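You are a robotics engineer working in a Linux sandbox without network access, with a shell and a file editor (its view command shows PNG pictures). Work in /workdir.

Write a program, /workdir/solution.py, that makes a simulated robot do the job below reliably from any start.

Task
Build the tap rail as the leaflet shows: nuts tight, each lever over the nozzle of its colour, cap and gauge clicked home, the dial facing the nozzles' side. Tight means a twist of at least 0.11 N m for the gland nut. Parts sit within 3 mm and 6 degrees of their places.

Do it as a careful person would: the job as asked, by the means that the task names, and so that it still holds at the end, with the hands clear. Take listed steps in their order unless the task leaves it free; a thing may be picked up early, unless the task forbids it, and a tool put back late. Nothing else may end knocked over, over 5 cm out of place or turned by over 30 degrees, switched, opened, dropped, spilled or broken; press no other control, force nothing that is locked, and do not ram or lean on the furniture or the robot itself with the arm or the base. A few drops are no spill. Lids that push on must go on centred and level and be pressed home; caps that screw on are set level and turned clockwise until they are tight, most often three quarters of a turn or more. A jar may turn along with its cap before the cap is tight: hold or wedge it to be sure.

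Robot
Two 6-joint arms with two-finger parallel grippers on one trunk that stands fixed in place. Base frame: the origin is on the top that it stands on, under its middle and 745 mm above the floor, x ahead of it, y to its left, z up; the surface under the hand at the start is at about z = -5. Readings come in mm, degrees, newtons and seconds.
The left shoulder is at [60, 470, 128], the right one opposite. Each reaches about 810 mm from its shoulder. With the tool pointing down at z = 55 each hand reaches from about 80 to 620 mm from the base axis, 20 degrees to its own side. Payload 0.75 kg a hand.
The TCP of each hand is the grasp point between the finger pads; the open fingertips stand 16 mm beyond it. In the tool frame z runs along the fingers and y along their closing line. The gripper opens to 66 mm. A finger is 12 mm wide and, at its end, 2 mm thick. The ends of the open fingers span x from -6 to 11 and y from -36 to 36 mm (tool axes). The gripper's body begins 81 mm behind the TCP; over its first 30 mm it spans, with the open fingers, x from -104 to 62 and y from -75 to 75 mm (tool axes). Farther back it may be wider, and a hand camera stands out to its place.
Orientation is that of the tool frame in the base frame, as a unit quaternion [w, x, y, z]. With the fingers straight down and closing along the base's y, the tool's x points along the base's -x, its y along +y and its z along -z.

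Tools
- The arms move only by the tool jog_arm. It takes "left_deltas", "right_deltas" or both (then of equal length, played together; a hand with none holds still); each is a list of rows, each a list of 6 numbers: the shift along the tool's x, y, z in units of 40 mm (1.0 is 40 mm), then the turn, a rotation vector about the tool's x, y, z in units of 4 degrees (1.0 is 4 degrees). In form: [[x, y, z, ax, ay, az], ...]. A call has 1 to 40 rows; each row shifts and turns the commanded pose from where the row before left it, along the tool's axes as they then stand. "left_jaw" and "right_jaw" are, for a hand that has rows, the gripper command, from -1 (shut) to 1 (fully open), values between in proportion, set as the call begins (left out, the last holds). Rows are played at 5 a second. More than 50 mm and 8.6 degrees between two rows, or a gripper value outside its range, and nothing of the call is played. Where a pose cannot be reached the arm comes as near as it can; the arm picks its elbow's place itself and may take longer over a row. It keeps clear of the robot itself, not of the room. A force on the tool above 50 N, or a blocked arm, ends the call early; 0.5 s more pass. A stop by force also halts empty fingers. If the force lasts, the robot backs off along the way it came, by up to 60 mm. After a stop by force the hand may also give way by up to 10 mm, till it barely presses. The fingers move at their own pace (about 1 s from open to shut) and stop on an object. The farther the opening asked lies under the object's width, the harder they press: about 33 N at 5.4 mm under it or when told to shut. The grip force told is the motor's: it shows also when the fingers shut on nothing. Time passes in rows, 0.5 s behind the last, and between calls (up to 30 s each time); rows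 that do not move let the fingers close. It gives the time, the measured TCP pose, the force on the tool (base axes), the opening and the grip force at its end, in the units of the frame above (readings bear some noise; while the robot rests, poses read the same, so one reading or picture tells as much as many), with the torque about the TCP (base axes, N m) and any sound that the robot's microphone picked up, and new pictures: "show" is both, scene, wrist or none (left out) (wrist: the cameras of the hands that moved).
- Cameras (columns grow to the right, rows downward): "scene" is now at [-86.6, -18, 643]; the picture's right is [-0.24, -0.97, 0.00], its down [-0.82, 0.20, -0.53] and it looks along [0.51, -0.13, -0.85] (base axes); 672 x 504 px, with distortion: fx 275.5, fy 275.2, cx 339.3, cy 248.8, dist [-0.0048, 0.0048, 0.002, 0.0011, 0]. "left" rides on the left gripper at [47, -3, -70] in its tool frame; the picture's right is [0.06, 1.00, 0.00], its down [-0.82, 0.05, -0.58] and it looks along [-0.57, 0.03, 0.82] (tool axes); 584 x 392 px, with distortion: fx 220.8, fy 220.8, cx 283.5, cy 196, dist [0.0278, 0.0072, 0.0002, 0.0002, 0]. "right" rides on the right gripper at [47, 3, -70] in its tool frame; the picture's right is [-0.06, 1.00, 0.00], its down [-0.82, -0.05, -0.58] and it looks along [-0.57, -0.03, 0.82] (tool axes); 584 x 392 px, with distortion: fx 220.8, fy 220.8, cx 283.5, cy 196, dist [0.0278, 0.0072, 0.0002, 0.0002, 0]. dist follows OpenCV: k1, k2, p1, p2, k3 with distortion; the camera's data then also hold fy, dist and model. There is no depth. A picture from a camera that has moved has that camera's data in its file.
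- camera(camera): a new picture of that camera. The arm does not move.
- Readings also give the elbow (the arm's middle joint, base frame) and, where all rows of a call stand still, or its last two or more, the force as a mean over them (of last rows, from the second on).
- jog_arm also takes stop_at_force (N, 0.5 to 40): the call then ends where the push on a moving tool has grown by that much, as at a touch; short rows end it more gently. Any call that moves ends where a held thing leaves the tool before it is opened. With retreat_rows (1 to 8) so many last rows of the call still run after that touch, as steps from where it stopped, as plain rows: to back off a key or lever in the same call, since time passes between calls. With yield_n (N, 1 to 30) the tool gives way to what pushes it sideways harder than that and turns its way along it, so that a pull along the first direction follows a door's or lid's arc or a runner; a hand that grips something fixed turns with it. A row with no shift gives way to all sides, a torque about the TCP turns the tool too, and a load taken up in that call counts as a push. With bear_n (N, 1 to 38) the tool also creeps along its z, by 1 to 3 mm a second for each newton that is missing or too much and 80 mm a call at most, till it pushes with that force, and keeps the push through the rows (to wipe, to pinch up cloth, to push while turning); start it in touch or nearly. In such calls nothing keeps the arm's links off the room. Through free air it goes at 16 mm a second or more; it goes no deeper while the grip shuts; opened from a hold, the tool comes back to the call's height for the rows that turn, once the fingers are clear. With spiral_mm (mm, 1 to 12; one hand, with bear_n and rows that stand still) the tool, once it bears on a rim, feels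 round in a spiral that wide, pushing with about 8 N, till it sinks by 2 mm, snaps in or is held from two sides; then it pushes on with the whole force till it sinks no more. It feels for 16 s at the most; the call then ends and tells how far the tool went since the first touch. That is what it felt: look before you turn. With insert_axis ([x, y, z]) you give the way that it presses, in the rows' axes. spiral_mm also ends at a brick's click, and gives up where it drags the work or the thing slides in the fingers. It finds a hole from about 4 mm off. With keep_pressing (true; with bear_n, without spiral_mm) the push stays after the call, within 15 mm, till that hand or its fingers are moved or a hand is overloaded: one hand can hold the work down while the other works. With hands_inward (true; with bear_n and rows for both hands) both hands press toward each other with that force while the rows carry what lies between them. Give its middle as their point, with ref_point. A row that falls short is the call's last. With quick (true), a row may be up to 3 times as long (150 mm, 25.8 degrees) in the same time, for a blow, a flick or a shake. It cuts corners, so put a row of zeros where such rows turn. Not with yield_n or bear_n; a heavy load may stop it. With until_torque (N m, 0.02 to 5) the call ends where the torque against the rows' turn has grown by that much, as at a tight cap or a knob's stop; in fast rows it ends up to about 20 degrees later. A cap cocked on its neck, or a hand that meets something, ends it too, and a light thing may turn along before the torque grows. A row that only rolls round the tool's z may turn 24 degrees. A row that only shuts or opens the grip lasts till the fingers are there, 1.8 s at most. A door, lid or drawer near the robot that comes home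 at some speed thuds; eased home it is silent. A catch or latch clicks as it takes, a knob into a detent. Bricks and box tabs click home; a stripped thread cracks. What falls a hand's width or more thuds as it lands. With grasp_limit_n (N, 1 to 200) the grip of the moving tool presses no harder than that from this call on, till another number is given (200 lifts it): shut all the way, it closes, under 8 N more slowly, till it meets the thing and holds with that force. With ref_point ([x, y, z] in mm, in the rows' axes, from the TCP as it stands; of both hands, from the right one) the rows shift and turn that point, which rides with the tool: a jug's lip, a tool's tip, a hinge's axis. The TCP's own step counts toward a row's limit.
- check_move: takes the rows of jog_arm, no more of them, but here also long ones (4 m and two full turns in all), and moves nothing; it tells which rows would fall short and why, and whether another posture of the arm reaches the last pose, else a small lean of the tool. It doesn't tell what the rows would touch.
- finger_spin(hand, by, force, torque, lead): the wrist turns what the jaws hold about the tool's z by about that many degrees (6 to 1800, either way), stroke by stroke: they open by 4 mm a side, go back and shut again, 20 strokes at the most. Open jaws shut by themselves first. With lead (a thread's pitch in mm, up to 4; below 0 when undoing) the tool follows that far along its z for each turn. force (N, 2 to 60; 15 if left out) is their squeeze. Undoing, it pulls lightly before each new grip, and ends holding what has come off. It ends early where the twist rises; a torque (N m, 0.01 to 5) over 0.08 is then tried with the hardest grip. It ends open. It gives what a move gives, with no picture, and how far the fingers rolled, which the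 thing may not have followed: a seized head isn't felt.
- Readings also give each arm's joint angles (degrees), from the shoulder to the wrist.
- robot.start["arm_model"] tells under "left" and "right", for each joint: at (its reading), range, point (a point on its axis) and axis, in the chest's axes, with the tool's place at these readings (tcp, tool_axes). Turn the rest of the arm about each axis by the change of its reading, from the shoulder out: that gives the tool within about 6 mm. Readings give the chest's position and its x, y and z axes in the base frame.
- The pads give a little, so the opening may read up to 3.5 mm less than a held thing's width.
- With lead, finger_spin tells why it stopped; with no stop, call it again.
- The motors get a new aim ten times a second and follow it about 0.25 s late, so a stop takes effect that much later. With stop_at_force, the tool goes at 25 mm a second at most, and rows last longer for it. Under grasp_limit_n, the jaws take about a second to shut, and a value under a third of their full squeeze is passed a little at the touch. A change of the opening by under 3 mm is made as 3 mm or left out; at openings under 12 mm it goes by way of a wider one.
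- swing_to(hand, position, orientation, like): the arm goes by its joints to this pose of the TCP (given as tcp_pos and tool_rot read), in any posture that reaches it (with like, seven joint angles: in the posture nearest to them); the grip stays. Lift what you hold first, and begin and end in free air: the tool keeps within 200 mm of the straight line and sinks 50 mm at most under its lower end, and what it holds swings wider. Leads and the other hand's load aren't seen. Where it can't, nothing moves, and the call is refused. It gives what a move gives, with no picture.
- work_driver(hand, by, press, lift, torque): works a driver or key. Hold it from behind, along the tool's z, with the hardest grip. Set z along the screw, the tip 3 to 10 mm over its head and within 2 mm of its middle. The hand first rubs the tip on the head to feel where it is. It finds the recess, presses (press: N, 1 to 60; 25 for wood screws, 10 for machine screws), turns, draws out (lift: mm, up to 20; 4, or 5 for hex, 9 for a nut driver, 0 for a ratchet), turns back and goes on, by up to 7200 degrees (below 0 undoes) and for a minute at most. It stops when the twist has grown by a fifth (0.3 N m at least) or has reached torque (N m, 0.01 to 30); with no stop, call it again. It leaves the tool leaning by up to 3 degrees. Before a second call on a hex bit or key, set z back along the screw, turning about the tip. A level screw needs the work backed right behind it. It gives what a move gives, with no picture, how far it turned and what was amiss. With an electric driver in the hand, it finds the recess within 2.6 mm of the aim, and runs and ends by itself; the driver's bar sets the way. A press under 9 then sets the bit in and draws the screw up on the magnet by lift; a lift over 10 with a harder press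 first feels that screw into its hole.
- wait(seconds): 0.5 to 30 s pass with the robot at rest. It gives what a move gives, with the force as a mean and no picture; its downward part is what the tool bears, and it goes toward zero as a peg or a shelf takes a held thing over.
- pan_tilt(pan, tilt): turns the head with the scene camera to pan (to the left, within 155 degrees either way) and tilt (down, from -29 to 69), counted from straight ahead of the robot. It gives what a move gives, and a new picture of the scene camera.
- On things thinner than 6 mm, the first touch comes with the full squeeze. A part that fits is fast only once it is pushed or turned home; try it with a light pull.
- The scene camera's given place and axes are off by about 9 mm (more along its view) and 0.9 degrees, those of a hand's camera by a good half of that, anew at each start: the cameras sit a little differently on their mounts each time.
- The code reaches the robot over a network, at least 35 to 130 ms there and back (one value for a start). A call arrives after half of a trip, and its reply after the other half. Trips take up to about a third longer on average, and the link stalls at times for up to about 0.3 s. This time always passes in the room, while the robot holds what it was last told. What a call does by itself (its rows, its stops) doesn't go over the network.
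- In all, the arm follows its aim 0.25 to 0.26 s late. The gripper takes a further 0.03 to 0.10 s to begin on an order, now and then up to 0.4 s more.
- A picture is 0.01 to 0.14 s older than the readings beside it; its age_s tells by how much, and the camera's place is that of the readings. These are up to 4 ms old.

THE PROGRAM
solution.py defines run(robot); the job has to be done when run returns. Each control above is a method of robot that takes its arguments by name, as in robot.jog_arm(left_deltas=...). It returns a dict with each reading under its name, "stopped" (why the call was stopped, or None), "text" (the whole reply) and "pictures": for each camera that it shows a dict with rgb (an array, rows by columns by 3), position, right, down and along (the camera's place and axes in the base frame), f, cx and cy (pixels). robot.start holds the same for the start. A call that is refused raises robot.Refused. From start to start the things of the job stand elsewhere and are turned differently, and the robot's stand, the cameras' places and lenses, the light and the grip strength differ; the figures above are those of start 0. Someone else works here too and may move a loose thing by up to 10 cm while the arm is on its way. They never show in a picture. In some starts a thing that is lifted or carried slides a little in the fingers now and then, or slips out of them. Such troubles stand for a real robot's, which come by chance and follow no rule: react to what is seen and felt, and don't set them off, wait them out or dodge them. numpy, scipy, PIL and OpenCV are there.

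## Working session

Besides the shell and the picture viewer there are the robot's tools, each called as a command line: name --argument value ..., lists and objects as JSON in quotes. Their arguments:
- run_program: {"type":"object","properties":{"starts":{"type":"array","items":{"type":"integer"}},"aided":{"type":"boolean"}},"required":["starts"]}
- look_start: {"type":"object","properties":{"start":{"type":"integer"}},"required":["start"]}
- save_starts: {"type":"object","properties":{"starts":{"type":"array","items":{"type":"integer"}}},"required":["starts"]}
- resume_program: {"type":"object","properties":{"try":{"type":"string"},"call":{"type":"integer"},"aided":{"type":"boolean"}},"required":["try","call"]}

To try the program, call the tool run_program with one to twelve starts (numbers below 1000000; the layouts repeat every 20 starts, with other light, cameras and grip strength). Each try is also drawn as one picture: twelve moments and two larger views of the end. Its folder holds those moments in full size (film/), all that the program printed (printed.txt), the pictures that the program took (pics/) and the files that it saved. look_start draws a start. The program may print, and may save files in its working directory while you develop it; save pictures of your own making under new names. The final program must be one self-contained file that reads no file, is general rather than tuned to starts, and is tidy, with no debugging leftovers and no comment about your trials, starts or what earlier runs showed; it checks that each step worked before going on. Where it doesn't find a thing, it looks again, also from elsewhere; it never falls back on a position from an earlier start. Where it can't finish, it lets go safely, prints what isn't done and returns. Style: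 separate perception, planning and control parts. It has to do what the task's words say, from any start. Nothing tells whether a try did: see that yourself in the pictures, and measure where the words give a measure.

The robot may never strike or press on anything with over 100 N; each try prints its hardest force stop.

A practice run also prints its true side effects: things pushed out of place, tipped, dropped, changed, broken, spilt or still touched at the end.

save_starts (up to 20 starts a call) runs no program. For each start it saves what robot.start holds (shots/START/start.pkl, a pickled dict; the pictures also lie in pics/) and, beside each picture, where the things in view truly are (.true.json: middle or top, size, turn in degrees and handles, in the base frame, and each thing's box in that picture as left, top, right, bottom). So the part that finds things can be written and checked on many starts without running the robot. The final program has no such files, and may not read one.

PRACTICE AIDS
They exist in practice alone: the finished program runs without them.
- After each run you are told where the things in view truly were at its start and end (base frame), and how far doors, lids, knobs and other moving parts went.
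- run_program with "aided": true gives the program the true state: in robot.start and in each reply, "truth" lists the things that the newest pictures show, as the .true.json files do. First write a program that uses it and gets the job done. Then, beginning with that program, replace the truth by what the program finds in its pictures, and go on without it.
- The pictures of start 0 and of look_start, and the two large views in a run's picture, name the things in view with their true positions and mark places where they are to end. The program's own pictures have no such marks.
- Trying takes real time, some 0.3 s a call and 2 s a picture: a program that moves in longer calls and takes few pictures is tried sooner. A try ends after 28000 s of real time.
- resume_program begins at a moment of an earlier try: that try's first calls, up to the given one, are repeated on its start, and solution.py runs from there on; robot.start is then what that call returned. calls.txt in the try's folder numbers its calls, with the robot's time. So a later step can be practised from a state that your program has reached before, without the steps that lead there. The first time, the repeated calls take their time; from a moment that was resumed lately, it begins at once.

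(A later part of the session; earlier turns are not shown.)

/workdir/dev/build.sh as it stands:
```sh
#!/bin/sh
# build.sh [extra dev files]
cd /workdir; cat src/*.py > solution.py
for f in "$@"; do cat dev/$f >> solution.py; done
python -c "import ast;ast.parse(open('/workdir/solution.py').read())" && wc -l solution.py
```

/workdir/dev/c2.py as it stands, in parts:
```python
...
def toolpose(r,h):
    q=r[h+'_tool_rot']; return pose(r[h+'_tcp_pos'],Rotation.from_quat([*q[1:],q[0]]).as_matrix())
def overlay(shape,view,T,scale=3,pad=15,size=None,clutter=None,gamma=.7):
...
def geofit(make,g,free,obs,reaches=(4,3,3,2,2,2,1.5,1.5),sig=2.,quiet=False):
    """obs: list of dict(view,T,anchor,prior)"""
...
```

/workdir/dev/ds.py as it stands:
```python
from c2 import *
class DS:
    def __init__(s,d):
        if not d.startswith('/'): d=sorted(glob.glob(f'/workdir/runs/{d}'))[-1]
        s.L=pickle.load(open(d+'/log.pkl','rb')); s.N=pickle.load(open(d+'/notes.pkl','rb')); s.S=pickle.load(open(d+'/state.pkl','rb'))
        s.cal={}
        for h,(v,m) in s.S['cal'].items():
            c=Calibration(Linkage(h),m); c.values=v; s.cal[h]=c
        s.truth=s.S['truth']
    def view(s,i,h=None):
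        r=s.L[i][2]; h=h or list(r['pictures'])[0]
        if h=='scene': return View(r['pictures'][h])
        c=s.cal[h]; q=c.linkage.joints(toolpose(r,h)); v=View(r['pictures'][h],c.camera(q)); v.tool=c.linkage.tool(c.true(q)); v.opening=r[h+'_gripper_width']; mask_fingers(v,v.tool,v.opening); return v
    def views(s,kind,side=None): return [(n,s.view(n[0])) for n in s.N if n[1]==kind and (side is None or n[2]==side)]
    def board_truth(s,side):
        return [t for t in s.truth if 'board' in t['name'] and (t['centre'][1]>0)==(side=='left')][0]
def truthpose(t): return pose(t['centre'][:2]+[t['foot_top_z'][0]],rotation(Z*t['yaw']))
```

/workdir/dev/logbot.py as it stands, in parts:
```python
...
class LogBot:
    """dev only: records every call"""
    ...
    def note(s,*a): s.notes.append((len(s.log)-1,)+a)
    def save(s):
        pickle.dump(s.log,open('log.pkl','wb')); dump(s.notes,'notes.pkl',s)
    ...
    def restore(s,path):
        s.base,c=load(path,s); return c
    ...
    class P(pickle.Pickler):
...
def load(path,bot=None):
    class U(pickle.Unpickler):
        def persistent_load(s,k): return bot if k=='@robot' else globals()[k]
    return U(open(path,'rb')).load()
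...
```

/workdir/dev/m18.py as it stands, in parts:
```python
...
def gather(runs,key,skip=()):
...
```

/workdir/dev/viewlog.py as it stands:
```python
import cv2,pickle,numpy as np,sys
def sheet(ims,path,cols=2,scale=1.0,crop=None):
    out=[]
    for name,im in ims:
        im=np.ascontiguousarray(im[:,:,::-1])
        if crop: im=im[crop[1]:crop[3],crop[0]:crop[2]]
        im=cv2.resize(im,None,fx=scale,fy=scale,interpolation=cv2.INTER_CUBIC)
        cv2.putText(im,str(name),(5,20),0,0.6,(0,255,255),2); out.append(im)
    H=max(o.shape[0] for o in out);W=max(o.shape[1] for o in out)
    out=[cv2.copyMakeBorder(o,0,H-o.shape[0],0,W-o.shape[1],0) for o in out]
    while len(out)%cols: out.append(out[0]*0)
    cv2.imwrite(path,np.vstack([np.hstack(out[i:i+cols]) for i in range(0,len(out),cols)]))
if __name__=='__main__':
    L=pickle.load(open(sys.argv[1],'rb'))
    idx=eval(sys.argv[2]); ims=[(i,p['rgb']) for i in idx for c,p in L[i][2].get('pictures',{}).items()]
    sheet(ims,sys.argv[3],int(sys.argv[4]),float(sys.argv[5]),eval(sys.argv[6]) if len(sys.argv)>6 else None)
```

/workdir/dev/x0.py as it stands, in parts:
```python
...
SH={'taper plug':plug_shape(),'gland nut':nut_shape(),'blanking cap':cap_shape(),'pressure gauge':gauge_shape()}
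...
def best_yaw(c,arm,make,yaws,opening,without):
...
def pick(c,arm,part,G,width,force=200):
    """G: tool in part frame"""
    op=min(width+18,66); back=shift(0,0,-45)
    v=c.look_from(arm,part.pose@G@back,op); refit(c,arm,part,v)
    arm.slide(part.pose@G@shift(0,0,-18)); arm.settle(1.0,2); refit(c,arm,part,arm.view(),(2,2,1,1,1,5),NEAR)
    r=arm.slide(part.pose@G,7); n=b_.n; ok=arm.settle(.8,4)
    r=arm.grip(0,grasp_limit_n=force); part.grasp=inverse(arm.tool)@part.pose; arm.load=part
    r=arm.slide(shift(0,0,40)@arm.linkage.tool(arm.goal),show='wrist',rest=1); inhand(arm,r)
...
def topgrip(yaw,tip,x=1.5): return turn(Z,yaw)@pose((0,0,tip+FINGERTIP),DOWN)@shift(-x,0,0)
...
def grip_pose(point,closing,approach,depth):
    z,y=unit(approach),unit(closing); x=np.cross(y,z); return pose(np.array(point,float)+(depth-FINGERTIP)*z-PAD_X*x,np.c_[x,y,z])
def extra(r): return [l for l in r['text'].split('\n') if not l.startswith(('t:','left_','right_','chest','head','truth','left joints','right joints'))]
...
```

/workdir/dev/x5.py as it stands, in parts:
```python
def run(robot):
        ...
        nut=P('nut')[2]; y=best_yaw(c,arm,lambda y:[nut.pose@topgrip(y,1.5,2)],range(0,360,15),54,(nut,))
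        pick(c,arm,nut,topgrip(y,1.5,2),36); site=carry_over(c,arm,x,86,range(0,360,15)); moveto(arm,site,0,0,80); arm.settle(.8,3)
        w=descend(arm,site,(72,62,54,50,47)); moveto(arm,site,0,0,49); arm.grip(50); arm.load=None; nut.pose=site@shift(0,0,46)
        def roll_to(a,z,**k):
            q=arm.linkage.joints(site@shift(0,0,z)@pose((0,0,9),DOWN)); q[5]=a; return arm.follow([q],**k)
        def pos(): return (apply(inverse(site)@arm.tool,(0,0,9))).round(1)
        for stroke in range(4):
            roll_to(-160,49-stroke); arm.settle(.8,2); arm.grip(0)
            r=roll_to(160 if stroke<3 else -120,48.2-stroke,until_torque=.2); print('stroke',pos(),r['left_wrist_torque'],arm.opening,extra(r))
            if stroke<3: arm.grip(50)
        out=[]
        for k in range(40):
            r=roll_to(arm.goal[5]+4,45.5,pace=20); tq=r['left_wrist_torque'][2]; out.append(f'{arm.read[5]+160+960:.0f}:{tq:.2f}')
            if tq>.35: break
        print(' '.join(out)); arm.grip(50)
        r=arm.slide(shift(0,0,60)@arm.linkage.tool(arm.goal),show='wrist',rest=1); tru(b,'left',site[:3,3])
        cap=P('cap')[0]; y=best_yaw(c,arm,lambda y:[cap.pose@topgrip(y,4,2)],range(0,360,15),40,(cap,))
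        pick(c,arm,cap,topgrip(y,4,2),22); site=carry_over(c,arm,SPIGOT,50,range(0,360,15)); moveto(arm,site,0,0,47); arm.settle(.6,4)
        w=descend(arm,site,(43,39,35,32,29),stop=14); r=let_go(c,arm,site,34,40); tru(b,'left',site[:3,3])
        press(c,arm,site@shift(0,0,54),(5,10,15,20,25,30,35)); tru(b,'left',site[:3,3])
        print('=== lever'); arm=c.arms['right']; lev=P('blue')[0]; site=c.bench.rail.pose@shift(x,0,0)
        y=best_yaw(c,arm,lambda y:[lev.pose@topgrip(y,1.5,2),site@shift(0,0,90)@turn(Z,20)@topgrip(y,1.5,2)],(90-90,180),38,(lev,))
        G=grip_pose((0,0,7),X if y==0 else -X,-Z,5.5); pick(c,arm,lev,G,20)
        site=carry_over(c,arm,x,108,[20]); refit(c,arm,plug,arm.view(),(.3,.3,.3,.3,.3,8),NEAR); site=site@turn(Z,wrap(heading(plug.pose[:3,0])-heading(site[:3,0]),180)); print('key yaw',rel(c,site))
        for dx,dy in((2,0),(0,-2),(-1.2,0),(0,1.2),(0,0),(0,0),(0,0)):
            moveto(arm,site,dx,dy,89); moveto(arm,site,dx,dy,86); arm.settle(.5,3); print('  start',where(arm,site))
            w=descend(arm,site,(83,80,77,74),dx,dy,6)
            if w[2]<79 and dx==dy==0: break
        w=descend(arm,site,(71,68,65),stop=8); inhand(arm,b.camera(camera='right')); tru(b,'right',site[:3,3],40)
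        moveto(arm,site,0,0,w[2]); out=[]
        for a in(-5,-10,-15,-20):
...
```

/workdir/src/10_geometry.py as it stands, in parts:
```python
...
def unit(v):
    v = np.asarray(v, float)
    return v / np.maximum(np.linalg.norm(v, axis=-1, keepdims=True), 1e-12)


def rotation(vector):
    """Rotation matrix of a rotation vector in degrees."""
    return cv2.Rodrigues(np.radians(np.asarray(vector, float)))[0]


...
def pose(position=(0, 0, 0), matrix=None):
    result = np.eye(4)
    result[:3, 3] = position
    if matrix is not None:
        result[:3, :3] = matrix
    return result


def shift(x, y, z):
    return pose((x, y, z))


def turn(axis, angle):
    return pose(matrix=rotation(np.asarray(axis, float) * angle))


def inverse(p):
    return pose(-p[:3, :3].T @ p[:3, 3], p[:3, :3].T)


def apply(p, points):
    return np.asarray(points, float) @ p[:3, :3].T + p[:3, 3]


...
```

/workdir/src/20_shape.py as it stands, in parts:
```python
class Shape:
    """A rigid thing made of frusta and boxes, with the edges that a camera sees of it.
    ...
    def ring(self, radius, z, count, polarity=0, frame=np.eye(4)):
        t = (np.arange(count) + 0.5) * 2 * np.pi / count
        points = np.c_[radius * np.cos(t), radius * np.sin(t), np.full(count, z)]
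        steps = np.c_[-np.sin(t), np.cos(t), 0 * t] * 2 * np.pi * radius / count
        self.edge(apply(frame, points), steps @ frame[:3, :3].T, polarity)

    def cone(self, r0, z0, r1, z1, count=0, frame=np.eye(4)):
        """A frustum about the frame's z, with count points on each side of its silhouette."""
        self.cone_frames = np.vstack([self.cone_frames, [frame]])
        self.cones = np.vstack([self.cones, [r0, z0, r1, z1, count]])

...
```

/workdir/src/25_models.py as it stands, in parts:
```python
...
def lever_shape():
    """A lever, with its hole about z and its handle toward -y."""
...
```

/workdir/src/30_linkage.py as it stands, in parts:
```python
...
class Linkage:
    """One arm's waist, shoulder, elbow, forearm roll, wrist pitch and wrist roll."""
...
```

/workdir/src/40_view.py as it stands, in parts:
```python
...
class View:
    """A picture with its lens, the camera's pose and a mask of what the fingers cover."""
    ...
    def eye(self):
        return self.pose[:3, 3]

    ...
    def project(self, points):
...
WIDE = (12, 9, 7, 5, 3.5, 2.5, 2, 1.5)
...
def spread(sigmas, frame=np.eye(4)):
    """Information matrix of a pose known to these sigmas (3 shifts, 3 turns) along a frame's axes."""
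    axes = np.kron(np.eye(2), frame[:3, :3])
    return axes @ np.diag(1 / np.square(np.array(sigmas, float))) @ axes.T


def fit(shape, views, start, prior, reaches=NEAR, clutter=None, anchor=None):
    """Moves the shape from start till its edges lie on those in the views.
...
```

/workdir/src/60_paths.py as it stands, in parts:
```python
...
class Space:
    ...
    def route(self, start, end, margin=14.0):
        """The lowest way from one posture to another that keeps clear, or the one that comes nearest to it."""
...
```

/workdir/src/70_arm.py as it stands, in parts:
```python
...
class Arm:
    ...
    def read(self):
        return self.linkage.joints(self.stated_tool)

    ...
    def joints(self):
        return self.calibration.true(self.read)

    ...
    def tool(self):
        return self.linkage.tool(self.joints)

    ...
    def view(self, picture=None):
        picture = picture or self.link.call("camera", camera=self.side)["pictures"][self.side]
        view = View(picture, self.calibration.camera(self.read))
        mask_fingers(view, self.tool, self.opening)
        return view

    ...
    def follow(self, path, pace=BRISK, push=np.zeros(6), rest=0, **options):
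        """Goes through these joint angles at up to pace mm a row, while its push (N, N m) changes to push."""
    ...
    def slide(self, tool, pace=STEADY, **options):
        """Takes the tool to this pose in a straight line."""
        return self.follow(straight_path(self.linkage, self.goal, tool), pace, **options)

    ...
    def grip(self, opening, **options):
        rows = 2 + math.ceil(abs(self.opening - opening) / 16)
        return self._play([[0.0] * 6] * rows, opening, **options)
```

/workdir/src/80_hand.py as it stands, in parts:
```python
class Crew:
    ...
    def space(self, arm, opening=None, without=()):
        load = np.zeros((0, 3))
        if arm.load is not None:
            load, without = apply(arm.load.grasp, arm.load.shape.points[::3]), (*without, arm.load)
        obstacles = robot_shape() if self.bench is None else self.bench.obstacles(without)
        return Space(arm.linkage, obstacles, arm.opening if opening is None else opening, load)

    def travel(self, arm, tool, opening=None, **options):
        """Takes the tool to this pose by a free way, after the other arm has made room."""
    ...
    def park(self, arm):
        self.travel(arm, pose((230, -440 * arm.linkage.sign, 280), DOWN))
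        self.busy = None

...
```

```bash
cd /workdir/dev; python - <<'EOF'
from c2 import *
L=pickle.load(open('../runs/014_start21/log.pkl','rb'))
for x in L[-2:]:
    print(x[0],{k:(len(v) if 'delta' in k else v) for k,v in x[1].items()}); print('\n'.join(l[:330] for l in x[2]['text'].split('\n') if not l.startswith(('left','chest','truth','head'))))
print(Linkage('right').joints(toolpose(L[0][2],'right')))
EOF
grep yaw ../runs/014_start21/printed.txt | head
```

```text
jog_arm {'left_deltas': 16}
t: 325.6
right_tcp_pos: [233.2, -441.1, 281.7]
right_tool_rot: [0.013, -0.019, 1.0, 0.0]
right_ft_force: [4.0, 0.7, 2.0]
right_wrist_torque: [0.07, -0.14, 0.01]
right_gripper_width: 66.0
right_grasp_force: 0.1
right_joint angles: [9.7, -34.4, 0.0, 110.5, -0.2, 102.5, 7.4]
right_elbow: [-58.9, -490.0, 408.9]
jog_arm {'right_deltas': 22, 'show': 'wrist', 'right_jaw': 0.1515151515151516}
t: 330.3
right_tcp_pos: [410.1, -263.5, 74.5]
right_tool_rot: [-0.003, 0.953, 0.304, 0.012]
right_ft_force: [-5.1, -3.1, 0.2]
right_wrist_torque: [-0.11, 0.1, 0.03]
right_gripper_width: 38.0
right_grasp_force: 0.0
right_joint angles: [30.5, 14.1, 0.0, 101.6, 0.1, 62.8, 175.1]
right_elbow: [172.9, -404.0, 403.9]
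right hand out of reach, approached as far as the arm can: row 21 (row 21: joint 6 at its end (1 is at the shoulder); short by 4.0 mm and 2.0 degrees)
right joints allow a turn about the tool's z of: [0.0, -350.0]
[  9.74 -34.48 110.52  -0.23 102.49   7.51]
```

```bash
cd /workdir && python - <<'EOF'
p='dev/x5.py'; s=open(p).read()
a=s.index("        cap=P('cap')"); e=s.index("        print('=== lever')"); s=s[:a]+s[e:]
s=s.replace("[lev.pose@topgrip(y,1.5,2),site@shift(0,0,90)@turn(Z,20)@topgrip(y,1.5,2)],(90-90,180)","[T@grip_pose((0,0,7),y*X,-Z,5.5) for T in(lev.pose,site@shift(0,0,90)@turn(Z,20))],(1,-1)").replace("X if y==0 else -X","y*X")
s=s.replace("else -120,","else -50,").replace("print(' '.join(out)); arm.grip(50)","print(' '.join(out[-5:])); arm.grip(50)").replace("; print('stroke',pos(),r['left_wrist_torque'],arm.opening,extra(r))","")
open(p,'w').write(s)
EOF
sh dev/build.sh logbot.py x0.py x5.py
```

```text
1311 solution.py
```

resume_program --try "013_start21" --call 32 --aided true

```text
start 21: the program ran to its end; ended at 400 s after 198 calls; force stops 0; side effects: none; picture: runs/015_start21/film.png
truly, at the start (base frame, mm): tap rail middle [272.0, -47.0, 27.0], turned -19.0 degrees; taper plug middle [352.0, 256.0, 37.0], turned 84.0 degrees; red tap lever middle [466.0, -436.0, 17.0], turned -90.0 degrees; taper plug middle [409.0, 172.0, 37.0], turned -136.0 degrees; yellow tap lever middle [228.0, -256.0, 9.0], turned -98.0 degrees; taper plug middle [366.0, 177.0, 37.0], turned -51.0 degrees; blue tap lever middle [393.0, -270.0, 17.0], turned -59.0 degrees; gland nut middle [272.0, 319.0, 14.0], turned 13.0 degrees; gland nut middle [390.0, 318.0, 17.0], turned 46.0 degrees; gland nut middle [248.0, 117.0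, 17.0], turned 10.0 degrees; blanking cap middle [153.0, 225.0, 10.0], turned 27.0 degrees; pressure gauge middle [327.0, -438.0, 21.0], turned 129.0 degrees; tap rail parts board middle [311.0, 215.0, 13.0], turned -87.0 degrees; tap rail parts board middle [363.0, -351.0, 12.0], turned -89.0 degrees; tap rail leaflet middle [585.0, -80.0, 132.0], turned -86.0 degrees
truly, at the end (base frame, mm): tap rail middle [273.0, -46.0, 27.0], turned -19.0 degrees; taper plug middle [210.0, -25.0, 56.0], turned -14.0 degrees; red tap lever middle [466.0, -436.0, 17.0], turned -90.0 degrees; taper plug middle [409.0, 172.0, 37.0], turned -136.0 degrees; yellow tap lever middle [228.0, -256.0, 9.0], turned -98.0 degrees; taper plug middle [366.0, 177.0, 37.0], turned -51.0 degrees; blue tap lever middle [206.0, -42.0, 78.0], turned -14.0 degrees; gland nut middle [272.0, 319.0, 14.0], turned 13.0 degrees; gland nut middle [390.0, 318.0, 17.0], turned 46.0 degrees; gland nut middle [210.0, -24.0, 53.0], turned -4.0 degrees; blanking cap middle [153.0, 225.0, 10.0], turned 27.0 degrees; pressure gauge middle [386.0, -86.0, 67.0], turned 160.0 degrees; tap rail leaflet middle [585.0, -80.0, 132.0], turned -86.0 degrees; tap rail parts board middle [363.0, -351.0, 12.0], turned -89.0 degrees; tap rail parts board middle [311.0, 215.0, 13.0], turned -87.0 degrees
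 -0.22  -0.1   21.9 ]
  start [ 2.33 -0.23 85.   -0.24  0.04 -0.01]
131 83:(2.6,1.0,82.6,y-0)F10 80:(2.2,0.0,82.6,y-0)F7 77:(2.4,0.6,82.6,y-0)F9 74:(2.7,2.4,82.6,y-0)F16
  start [-0.58 -1.7  86.82 -0.24  0.2  -0.09]
140 83:(-0.5,-0.1,83.1,y-0)F2 80:(-0.7,-0.2,80.7,y-0)F4 77:(-1.4,-0.0,76.8,y-0)F3 74:(-1.3,0.1,74.5,y-0)F2
  start [-1.74 -0.74 85.79 -0.17 -0.05 -0.09]
149 83:(-1.7,-0.7,78.9,y-0)F0 80:(-1.5,-0.3,77.7,y-0)F1 77:(-1.7,-0.0,76.0,y-0)F2 74:(-1.3,0.4,72.4,y-0)F2
  start [ 0.1   0.01 85.3  -0.08  0.2   0.24]
158 83:(0.9,0.7,82.4,y-0)F6 80:(1.0,1.2,82.4,y-0)F14 77:(0.8,1.3,82.2,y-0)F16 74:(1.3,3.2,82.5,y-0)F19
  start [ 0.68 -0.99 85.72 -0.32  0.12  0.07]
167 83:(0.6,0.2,82.3,y-0)F12 80:(0.9,0.8,82.3,y-0)F13 77:(1.3,2.1,82.4,y-0)F15 74:(1.6,3.2,82.5,y-0)F19
  start [ 0.11 -0.99 85.22 -0.41  0.04 -0.01]
176 83:(0.7,0.6,83.2,y-0)F1 80:(-0.8,0.1,77.5,y0)F-0 77:(-0.8,0.1,75.2,y0)F2 74:(-0.6,0.5,72.6,y0)F4
179 71:(-1.0,1.2,71.7,y0)F4 68:(-1.3,1.9,71.5,y0)F14 65:(-1.3,2.0,71.4,y0)F18
180 inhand 0.56 [-0.07 -1.34 -0.42 -1.64  0.24  2.51]
   truth [('r plug', [210.0, -24.0, 56.0], 0.0, 1, [28.0, 84.0]), (' lever', [211.0, -41.0, 79.0], 0.0, 1, [72.0, 87.0]), ('nd nut', [210.0, -24.0, 53.0], -4.0, 0, [46.0, 60.0])]
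['-5:-5.0/0.0', '-10:-9.8/0.0', '-15:-15.0/-0.01', '-20:-19.8/0.0']
   truth [('r plug', [210.0, -25.0, 56.0], -14.0, 0, [29.0, 84.0]), (' lever', [206.0, -42.0, 78.0], -14.0, 5, [69.0, 88.0]), ('nd nut', [210.0, -24.0, 53.0], -4.0, 0, [46.0, 60.0])]
190 refit blue tap lever 0.73 [-0.02 -0.84  1.43  0.01 -0.12  2.98]
=== gauge
191 refit pressure gauge 0.85 [-6.14 -1.92 -3.26  0.09 -0.1  -0.01]
194 refit pressure gauge 0.83 [ 0.18  0.27  0.82 -0.31  0.45 -0.02]
197 inhand 0.79 [0.39 0.36 0.06 0.03 0.02 0.  ]
198 inhand 0.82 [-0.35  0.04  0.34 -0.35 -0.99 -0.5 ]
198 rail 0.77 912 [0.32 1.05 0.91 0.2  0.13 0.18]
gauge yaw [120.     0.     0.51   0.3   -0.22 180.  ]
209 43:(1.4,-0.7,43.0,y-0)F2 39:(0.1,-1.9,40.4,y-0)F2 35:(-0.1,-1.8,35.9,y0)F2 31:(0.2,-1.6,31.8,y-0)F1 28:(-0.0,-1.8,28.8,y-0)F3 25:(-0.4,-2.6,28.7,y-0)F7
210 inhand 0.66 [ 0.07 -0.06 -0.06  0.04 -0.03 -0.02]
   truth [(' gauge', [386.0, -86.0, 68.0], 160.0, 0, [30.0, 106.0])]
214 refit pressure gauge 0.74 [ 1.77  2.28  0.18  0.34 -0.63 -0.96]
227 press 5:[1.8 0.  0. ]F8 10:[ 2.3 -0.1 -0.7]F7['heard: snap'] 15:[ 2.5 -0.2 -0.8]F13 20:[ 2.5 -0.8 -1.1]F22 25:[ 2.7 -1.1 -1. ]F30 30:[ 2.8 -1.1 -1.1]F32 35:[ 2.7 -1.2 -1.2]F40
   truth [(' gauge', [386.0, -86.0, 67.0], 160.0, 0, [29.0, 105.0])]
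```

```bash
cd /workdir && cat > dev/x6.py <<'EOF'

def exhibit(c,b,arm):
    other=c.arms['right' if arm.side=='left' else 'left']; s=arm.linkage.sign; p=arm.load
    zt=unit(np.array([.25,s*1.,-.35])); yt=unit(np.cross(zt,Z)); A=pose((300,-20*s,190),np.c_[np.cross(yt,zt),yt,zt])
    if abs(arm.linkage.joints(A)[5])>120: A=A@turn(Z,180)
    c.travel(arm,A,rest=1); c.busy=None; T=arm.tool@p.grasp; mid=apply(T,p.shape.points.mean(0))
    for d in((0.1,-s*1.,-.05),(0.25,-s*1,-.6)):
        zo=unit(d); yo=unit(np.cross(zo,Z)); R=np.c_[np.cross(yo,zo),yo,zo]
        if abs(other.linkage.joints(pose(mid,R))[5])>120: R=R@rotation(Z*180)
        B=pose(mid-R@(10,0,62),R); other.follow(c.space(other).route(other.goal,other.linkage.joints(B@shift(0,0,-60)))); r=other.slide(B,rest=1,show='wrist'); v=other.view(r['pictures'][other.side]); b.note('fit',p.name,v.pose,T,other.side); other.slide(B@shift(0,0,-70))
    c.park(other); c.busy=arm
def run(robot):
    global b_
    b=b_=LogBot(robot)
    try:
        c=b.restore('/workdir/runs/013_start21/ck32.pkl'); c.link.reading=robot.start; P=lambda k:[p for p in c.bench.parts if k in p.name]
        for side,p,gs,w in(('left',P('nut')[2],[topgrip(y,3,2) for y in range(0,360,30)],36),('left',P('cap')[0],[topgrip(y,5,2) for y in range(0,360,30)],22),('right',P('blue')[0],[grip_pose((0,-12,7),s*X,-Z,4) for s in(1,-1)],20),('right',P('gauge')[0],[grip_pose((0,0,51.6),s*X,-Y,6) for s in(1,-1)],48)):
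            arm=c.arms[side]; G=gs[best_yaw(c,arm,lambda k:[p.pose@gs[k]],range(len(gs)),w+18,(p,))]; pick(c,arm,p,G,w); exhibit(c,b,arm)
            c.travel(arm,shift(0,0,25)@p.pose@inverse(p.grasp)); arm.slide(p.pose@inverse(p.grasp),7); arm.grip(min(66,w+18)); arm.load=None; arm.slide(shift(0,0,50)@arm.linkage.tool(arm.goal)); c.park(arm)
    finally: b.save()
EOF
sh dev/build.sh logbot.py x0.py x6.py
```

```text
1285 solution.py
```

resume_program --try "013_start21" --call 32 --aided true

```text
start 21: the program ran to its end; ended at 297 s after 88 calls; force stops 0; side effects: none; picture: runs/016_start21/film.png
truly, at the start (base frame, mm): tap rail middle [272.0, -47.0, 27.0], turned -19.0 degrees; taper plug middle [352.0, 256.0, 37.0], turned 84.0 degrees; red tap lever middle [466.0, -436.0, 17.0], turned -90.0 degrees; taper plug middle [409.0, 172.0, 37.0], turned -136.0 degrees; yellow tap lever middle [228.0, -256.0, 9.0], turned -98.0 degrees; taper plug middle [366.0, 177.0, 37.0], turned -51.0 degrees; blue tap lever middle [393.0, -270.0, 17.0], turned -59.0 degrees; gland nut middle [272.0, 319.0, 14.0], turned 13.0 degrees; gland nut middle [390.0, 318.0, 17.0], turned 46.0 degrees; gland nut middle [248.0, 117.0, 17.0], turned 10.0 degrees; blanking cap middle [153.0, 225.0, 10.0], turned 27.0 degrees; pressure gauge middle [327.0, -438.0, 21.0], turned 129.0 degrees; tap rail parts board middle [311.0, 215.0, 13.0], turned -87.0 degrees; tap rail parts board middle [363.0, -351.0, 12.0], turned -89.0 degrees; tap rail leaflet middle [585.0, -80.0, 132.0], turned -86.0 degrees
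truly, at the end (base frame, mm): tap rail middle [272.0, -47.0, 27.0], turned -19.0 degrees; taper plug middle [352.0, 256.0, 37.0], turned 84.0 degrees; red tap lever middle [466.0, -436.0, 17.0], turned -90.0 degrees; taper plug middle [409.0, 172.0, 37.0], turned -136.0 degrees; yellow tap lever middle [228.0, -256.0, 9.0], turned -98.0 degrees; taper plug middle [366.0, 177.0, 37.0], turned -51.0 degrees; blue tap lever middle [395.0, -271.0, 17.0], turned -58.0 degrees; gland nut middle [272.0, 319.0, 14.0], turned 13.0 degrees; gland nut middle [390.0, 318.0, 17.0], turned 46.0 degrees; gland nut middle [247.0, 117.0, 17.0], turned 9.0 degrees; blanking cap middle [151.0, 227.0, 10.0], turned 39.0 degrees; pressure gauge middle [329.0, -439.0, 21.0], turned 133.0 degrees; tap rail parts board middle [363.0, -351.0, 12.0], turned -89.0 degrees; tap rail parts board middle [311.0, 215.0, 13.0], turned -87.0 degrees
33 refit gland nut 0.82 [-3.69 -0.8   1.52  0.14  0.6   0.16]
35 refit gland nut 0.9 [-0.08 -0.41  0.82 -0.05 -0.7   0.11]
39 inhand 0.83 [-0.37  0.66 -0.02  0.57  0.63 -0.06]
53 refit blanking cap 0.74 [-2.54 -2.61  0.78 -0.94 -0.52 -0.18]
55 refit blanking cap 0.8 [-0.32 -0.59  1.18 -0.91 -0.39 -0.05]
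59 inhand 0.82 [-1.24  0.63  0.35 -0.23 -1.61 -0.08]
73 refit blue tap lever 0.74 [-3.2  -0.03 -0.26 -1.21 -0.17  0.03]
77 refit blue tap lever 0.75 [ 0.02  0.55 -0.46  1.46  1.86 -0.07]
84 inhand 0.66 [ 0.83 -0.49 -0.23 -1.15  1.97  0.9 ]
98 refit pressure gauge 0.81 [-4.24 -0.71  1.16 -0.91  1.18 -0.73]
101 refit pressure gauge 0.77 [-0.08  0.1   0.78  0.11  0.71  0.02]
107 inhand 0.8 [ 0.35 -0.79  0.4   0.12 -0.27 -0.02]
```

```bash
cd /workdir/dev && python - <<'EOF'
from m18 import *
d='../runs/016_start21'; L=pickle.load(open(d+'/log.pkl','rb')); ims=[]
for i,k,name,cam,T,side in load(d+'/notes.pkl'):
    if k=='fit' and T[2,3]>100:
        v=View(L[i][2]['pictures'][side],cam); sh=SH.get(name) or lever_shape(); P=apply(T,sh.points); u=v.project(P); c=(u.min(0)+u.max(0))/2; r=int((u.max(0)-u.min(0)).max()/2+16)
        im=cv2.getRectSubPix(v.rgb,(2*r,2*r),tuple(map(float,c))); ims.append((i,cv2.resize((255*(im/255.)**.6).astype(np.uint8),(420,420),interpolation=cv2.INTER_CUBIC)))
sheet(ims,'../v/a.png',4)
EOF
```

```text
(no output)
```

View /workdir/v/a.png

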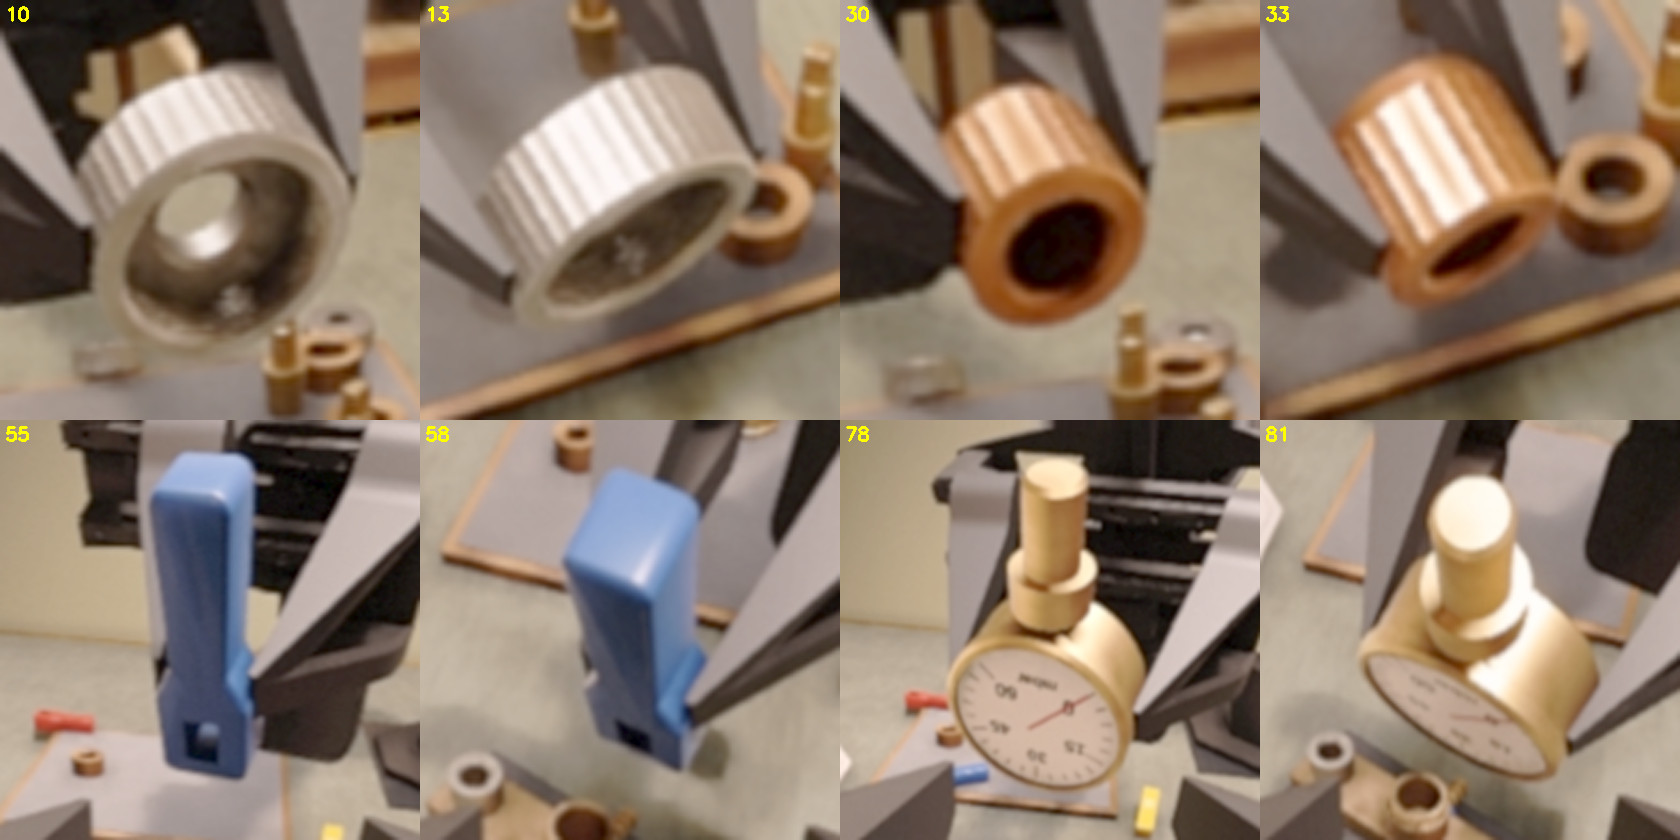

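```bash
cd /workdir/dev && cat > m20.py <<'EOF'
from m19 import *
def nut(g):
    G=type('G',(),g); s=Shape(); s.cone(18,0,18,G.zc,4); s.cone(18,G.zc,G.r1,14); s.ring(G.r0,0,36); s.ring(18,G.zc,36); s.ring(G.r1,14,36); s.ring(G.rh,14,20,0); s.ring(G.ru,0,28,1,turn(X,180)); return s
def cap(g):
    G=type('G',(),g); s=Shape(); s.cone(G.r,0,G.r,G.z1,6); s.cone(G.r,G.z1,G.r1,G.h,0); s.ring(G.r,0,28); s.ring(G.r,G.z1,28); s.ring(G.r1,G.h,24); s.ring(G.ru,0,20,1,turn(X,180)); return s
def gauge(g):
    G=type('G',(),g); s=Shape(); F=shift(0,0,G.c)@turn(X,-90)
    s.cone(G.r,-11,G.r,G.t,5,F); s.cone(G.rb,-11,G.rb,-11+G.tb,0,F); s.ring(G.rb,-11,44,0,F); s.ring(G.rd,-11,36,0,F); s.ring(G.rb,-11+G.tb,36,0,F); s.ring(G.r,G.t,44,0,F)
    s.cone(G.r0,0,G.r0,G.z0,6); s.ring(G.r0,0,12); s.cone(G.r1,G.z0,G.r1,G.z1,4); s.ring(G.r1,G.z0,16);s.ring(G.r1,G.z1,16); s.cone(G.r2,G.z1,G.r2,28,0); return s
ims=[]
for key,mk,g,fixed in(('nut',nut,dict(zc=12.15,r0=17.9,r1=16.7,rh=6.6,ru=13.5),[]),('cap',cap,dict(r=11,z1=17,r1=9.5,h=19.5,ru=6.6),[]),('lever',lever,dict(w=9.9,y0=10,y1=8.8,y2=16,y3=46,v=5.8,u=6.8,k=0,l=0,e=.3,a=3.8,b=5.1),['k','l']),('gauge',gauge,dict(c=51.6,r=23.6,t=11,tb=3,rb=24.8,rd=22.8,r0=6,z0=16,r1=9,z1=24,r2=5),['r2'])):
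    obs=gather(['013*','015*','016*'],key,(179,148,178))
    for o in obs:
        if o['T'][2,3]>100 and o['view'].eye[2]>100: o['prior']=spread([6,6,6,3,3,3]); o['T']=fit(mk(g),[o['view']],o['T'],o['prior'],(16,)+WIDE).pose
    print(key); g=geofit(mk,g,[k for k in g if k not in fixed],obs,reaches=(4,4,3,3,2,2,2,1.5,1.5))
    ims+=[(o['i'],overlay(mk(g),o['view'],o['T'],size=300,pad=6)) for o in obs[-5:]]
sheet(ims,'../v/a.png',5)
r=[x[2] for x in pickle.load(open('../runs/014_start21/log.pkl','rb')) if 'heard' in x[2].get('text','')][0]; print({k:v for k,v in r.items() if not k.startswith(('left','right','text','truth','chest'))})
r=pickle.load(open('../runs/012_start1/log.pkl','rb'))[-1][2]; print(r['stopped'])
EOF
python m20.py
```

```text
nut
zc=12.18(0.1) r0=17.88(0.0) r1=16.63(0.0) rh=6.55(0.0) ru=13.99(0.1) support [0.81 0.86 0.88 0.89 0.82 0.86 0.87 0.85 0.84 0.85 0.77 0.7  0.59]
cap
r=11.22(0.1) z1=15.36(0.2) r1=9.69(0.1) h=18.63(0.2) ru=6.61(0.2) support [0.86 0.85 0.88 0.69 0.82 0.81 0.83 0.87 0.67 0.51]
lever
w=9.97(0.1) y0=9.68(0.2) y1=8.80(0.3) y2=14.94(0.2) y3=45.80(0.3) v=5.88(0.1) u=6.84(0.1) e=0.51(0.2) a=3.84(0.1) b=5.14(0.1) support [0.87 0.81 0.32 0.56 0.75 0.77 0.8  0.74 0.74 0.65]
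gauge
c=51.51(0.3) r=23.88(0.1) t=10.42(0.1) tb=0.87(0.1) rb=25.39(0.1) rd=22.79(0.1) r0=6.07(0.0) z0=15.85(0.1) r1=9.13(0.1) z1=24.05(0.1) support [0.85 0.87 0.87 0.79 0.76 0.82 0.8  0.81 0.73 0.68]
{'stopped': None, 't': 315.7, 'head pan, tilt': [0.0, 57.9], 'heard': 'snap', 'pictures': {}}
stopped in row 21 (left hand): the held thing left the tool; the commanded pose is now the measured one
```

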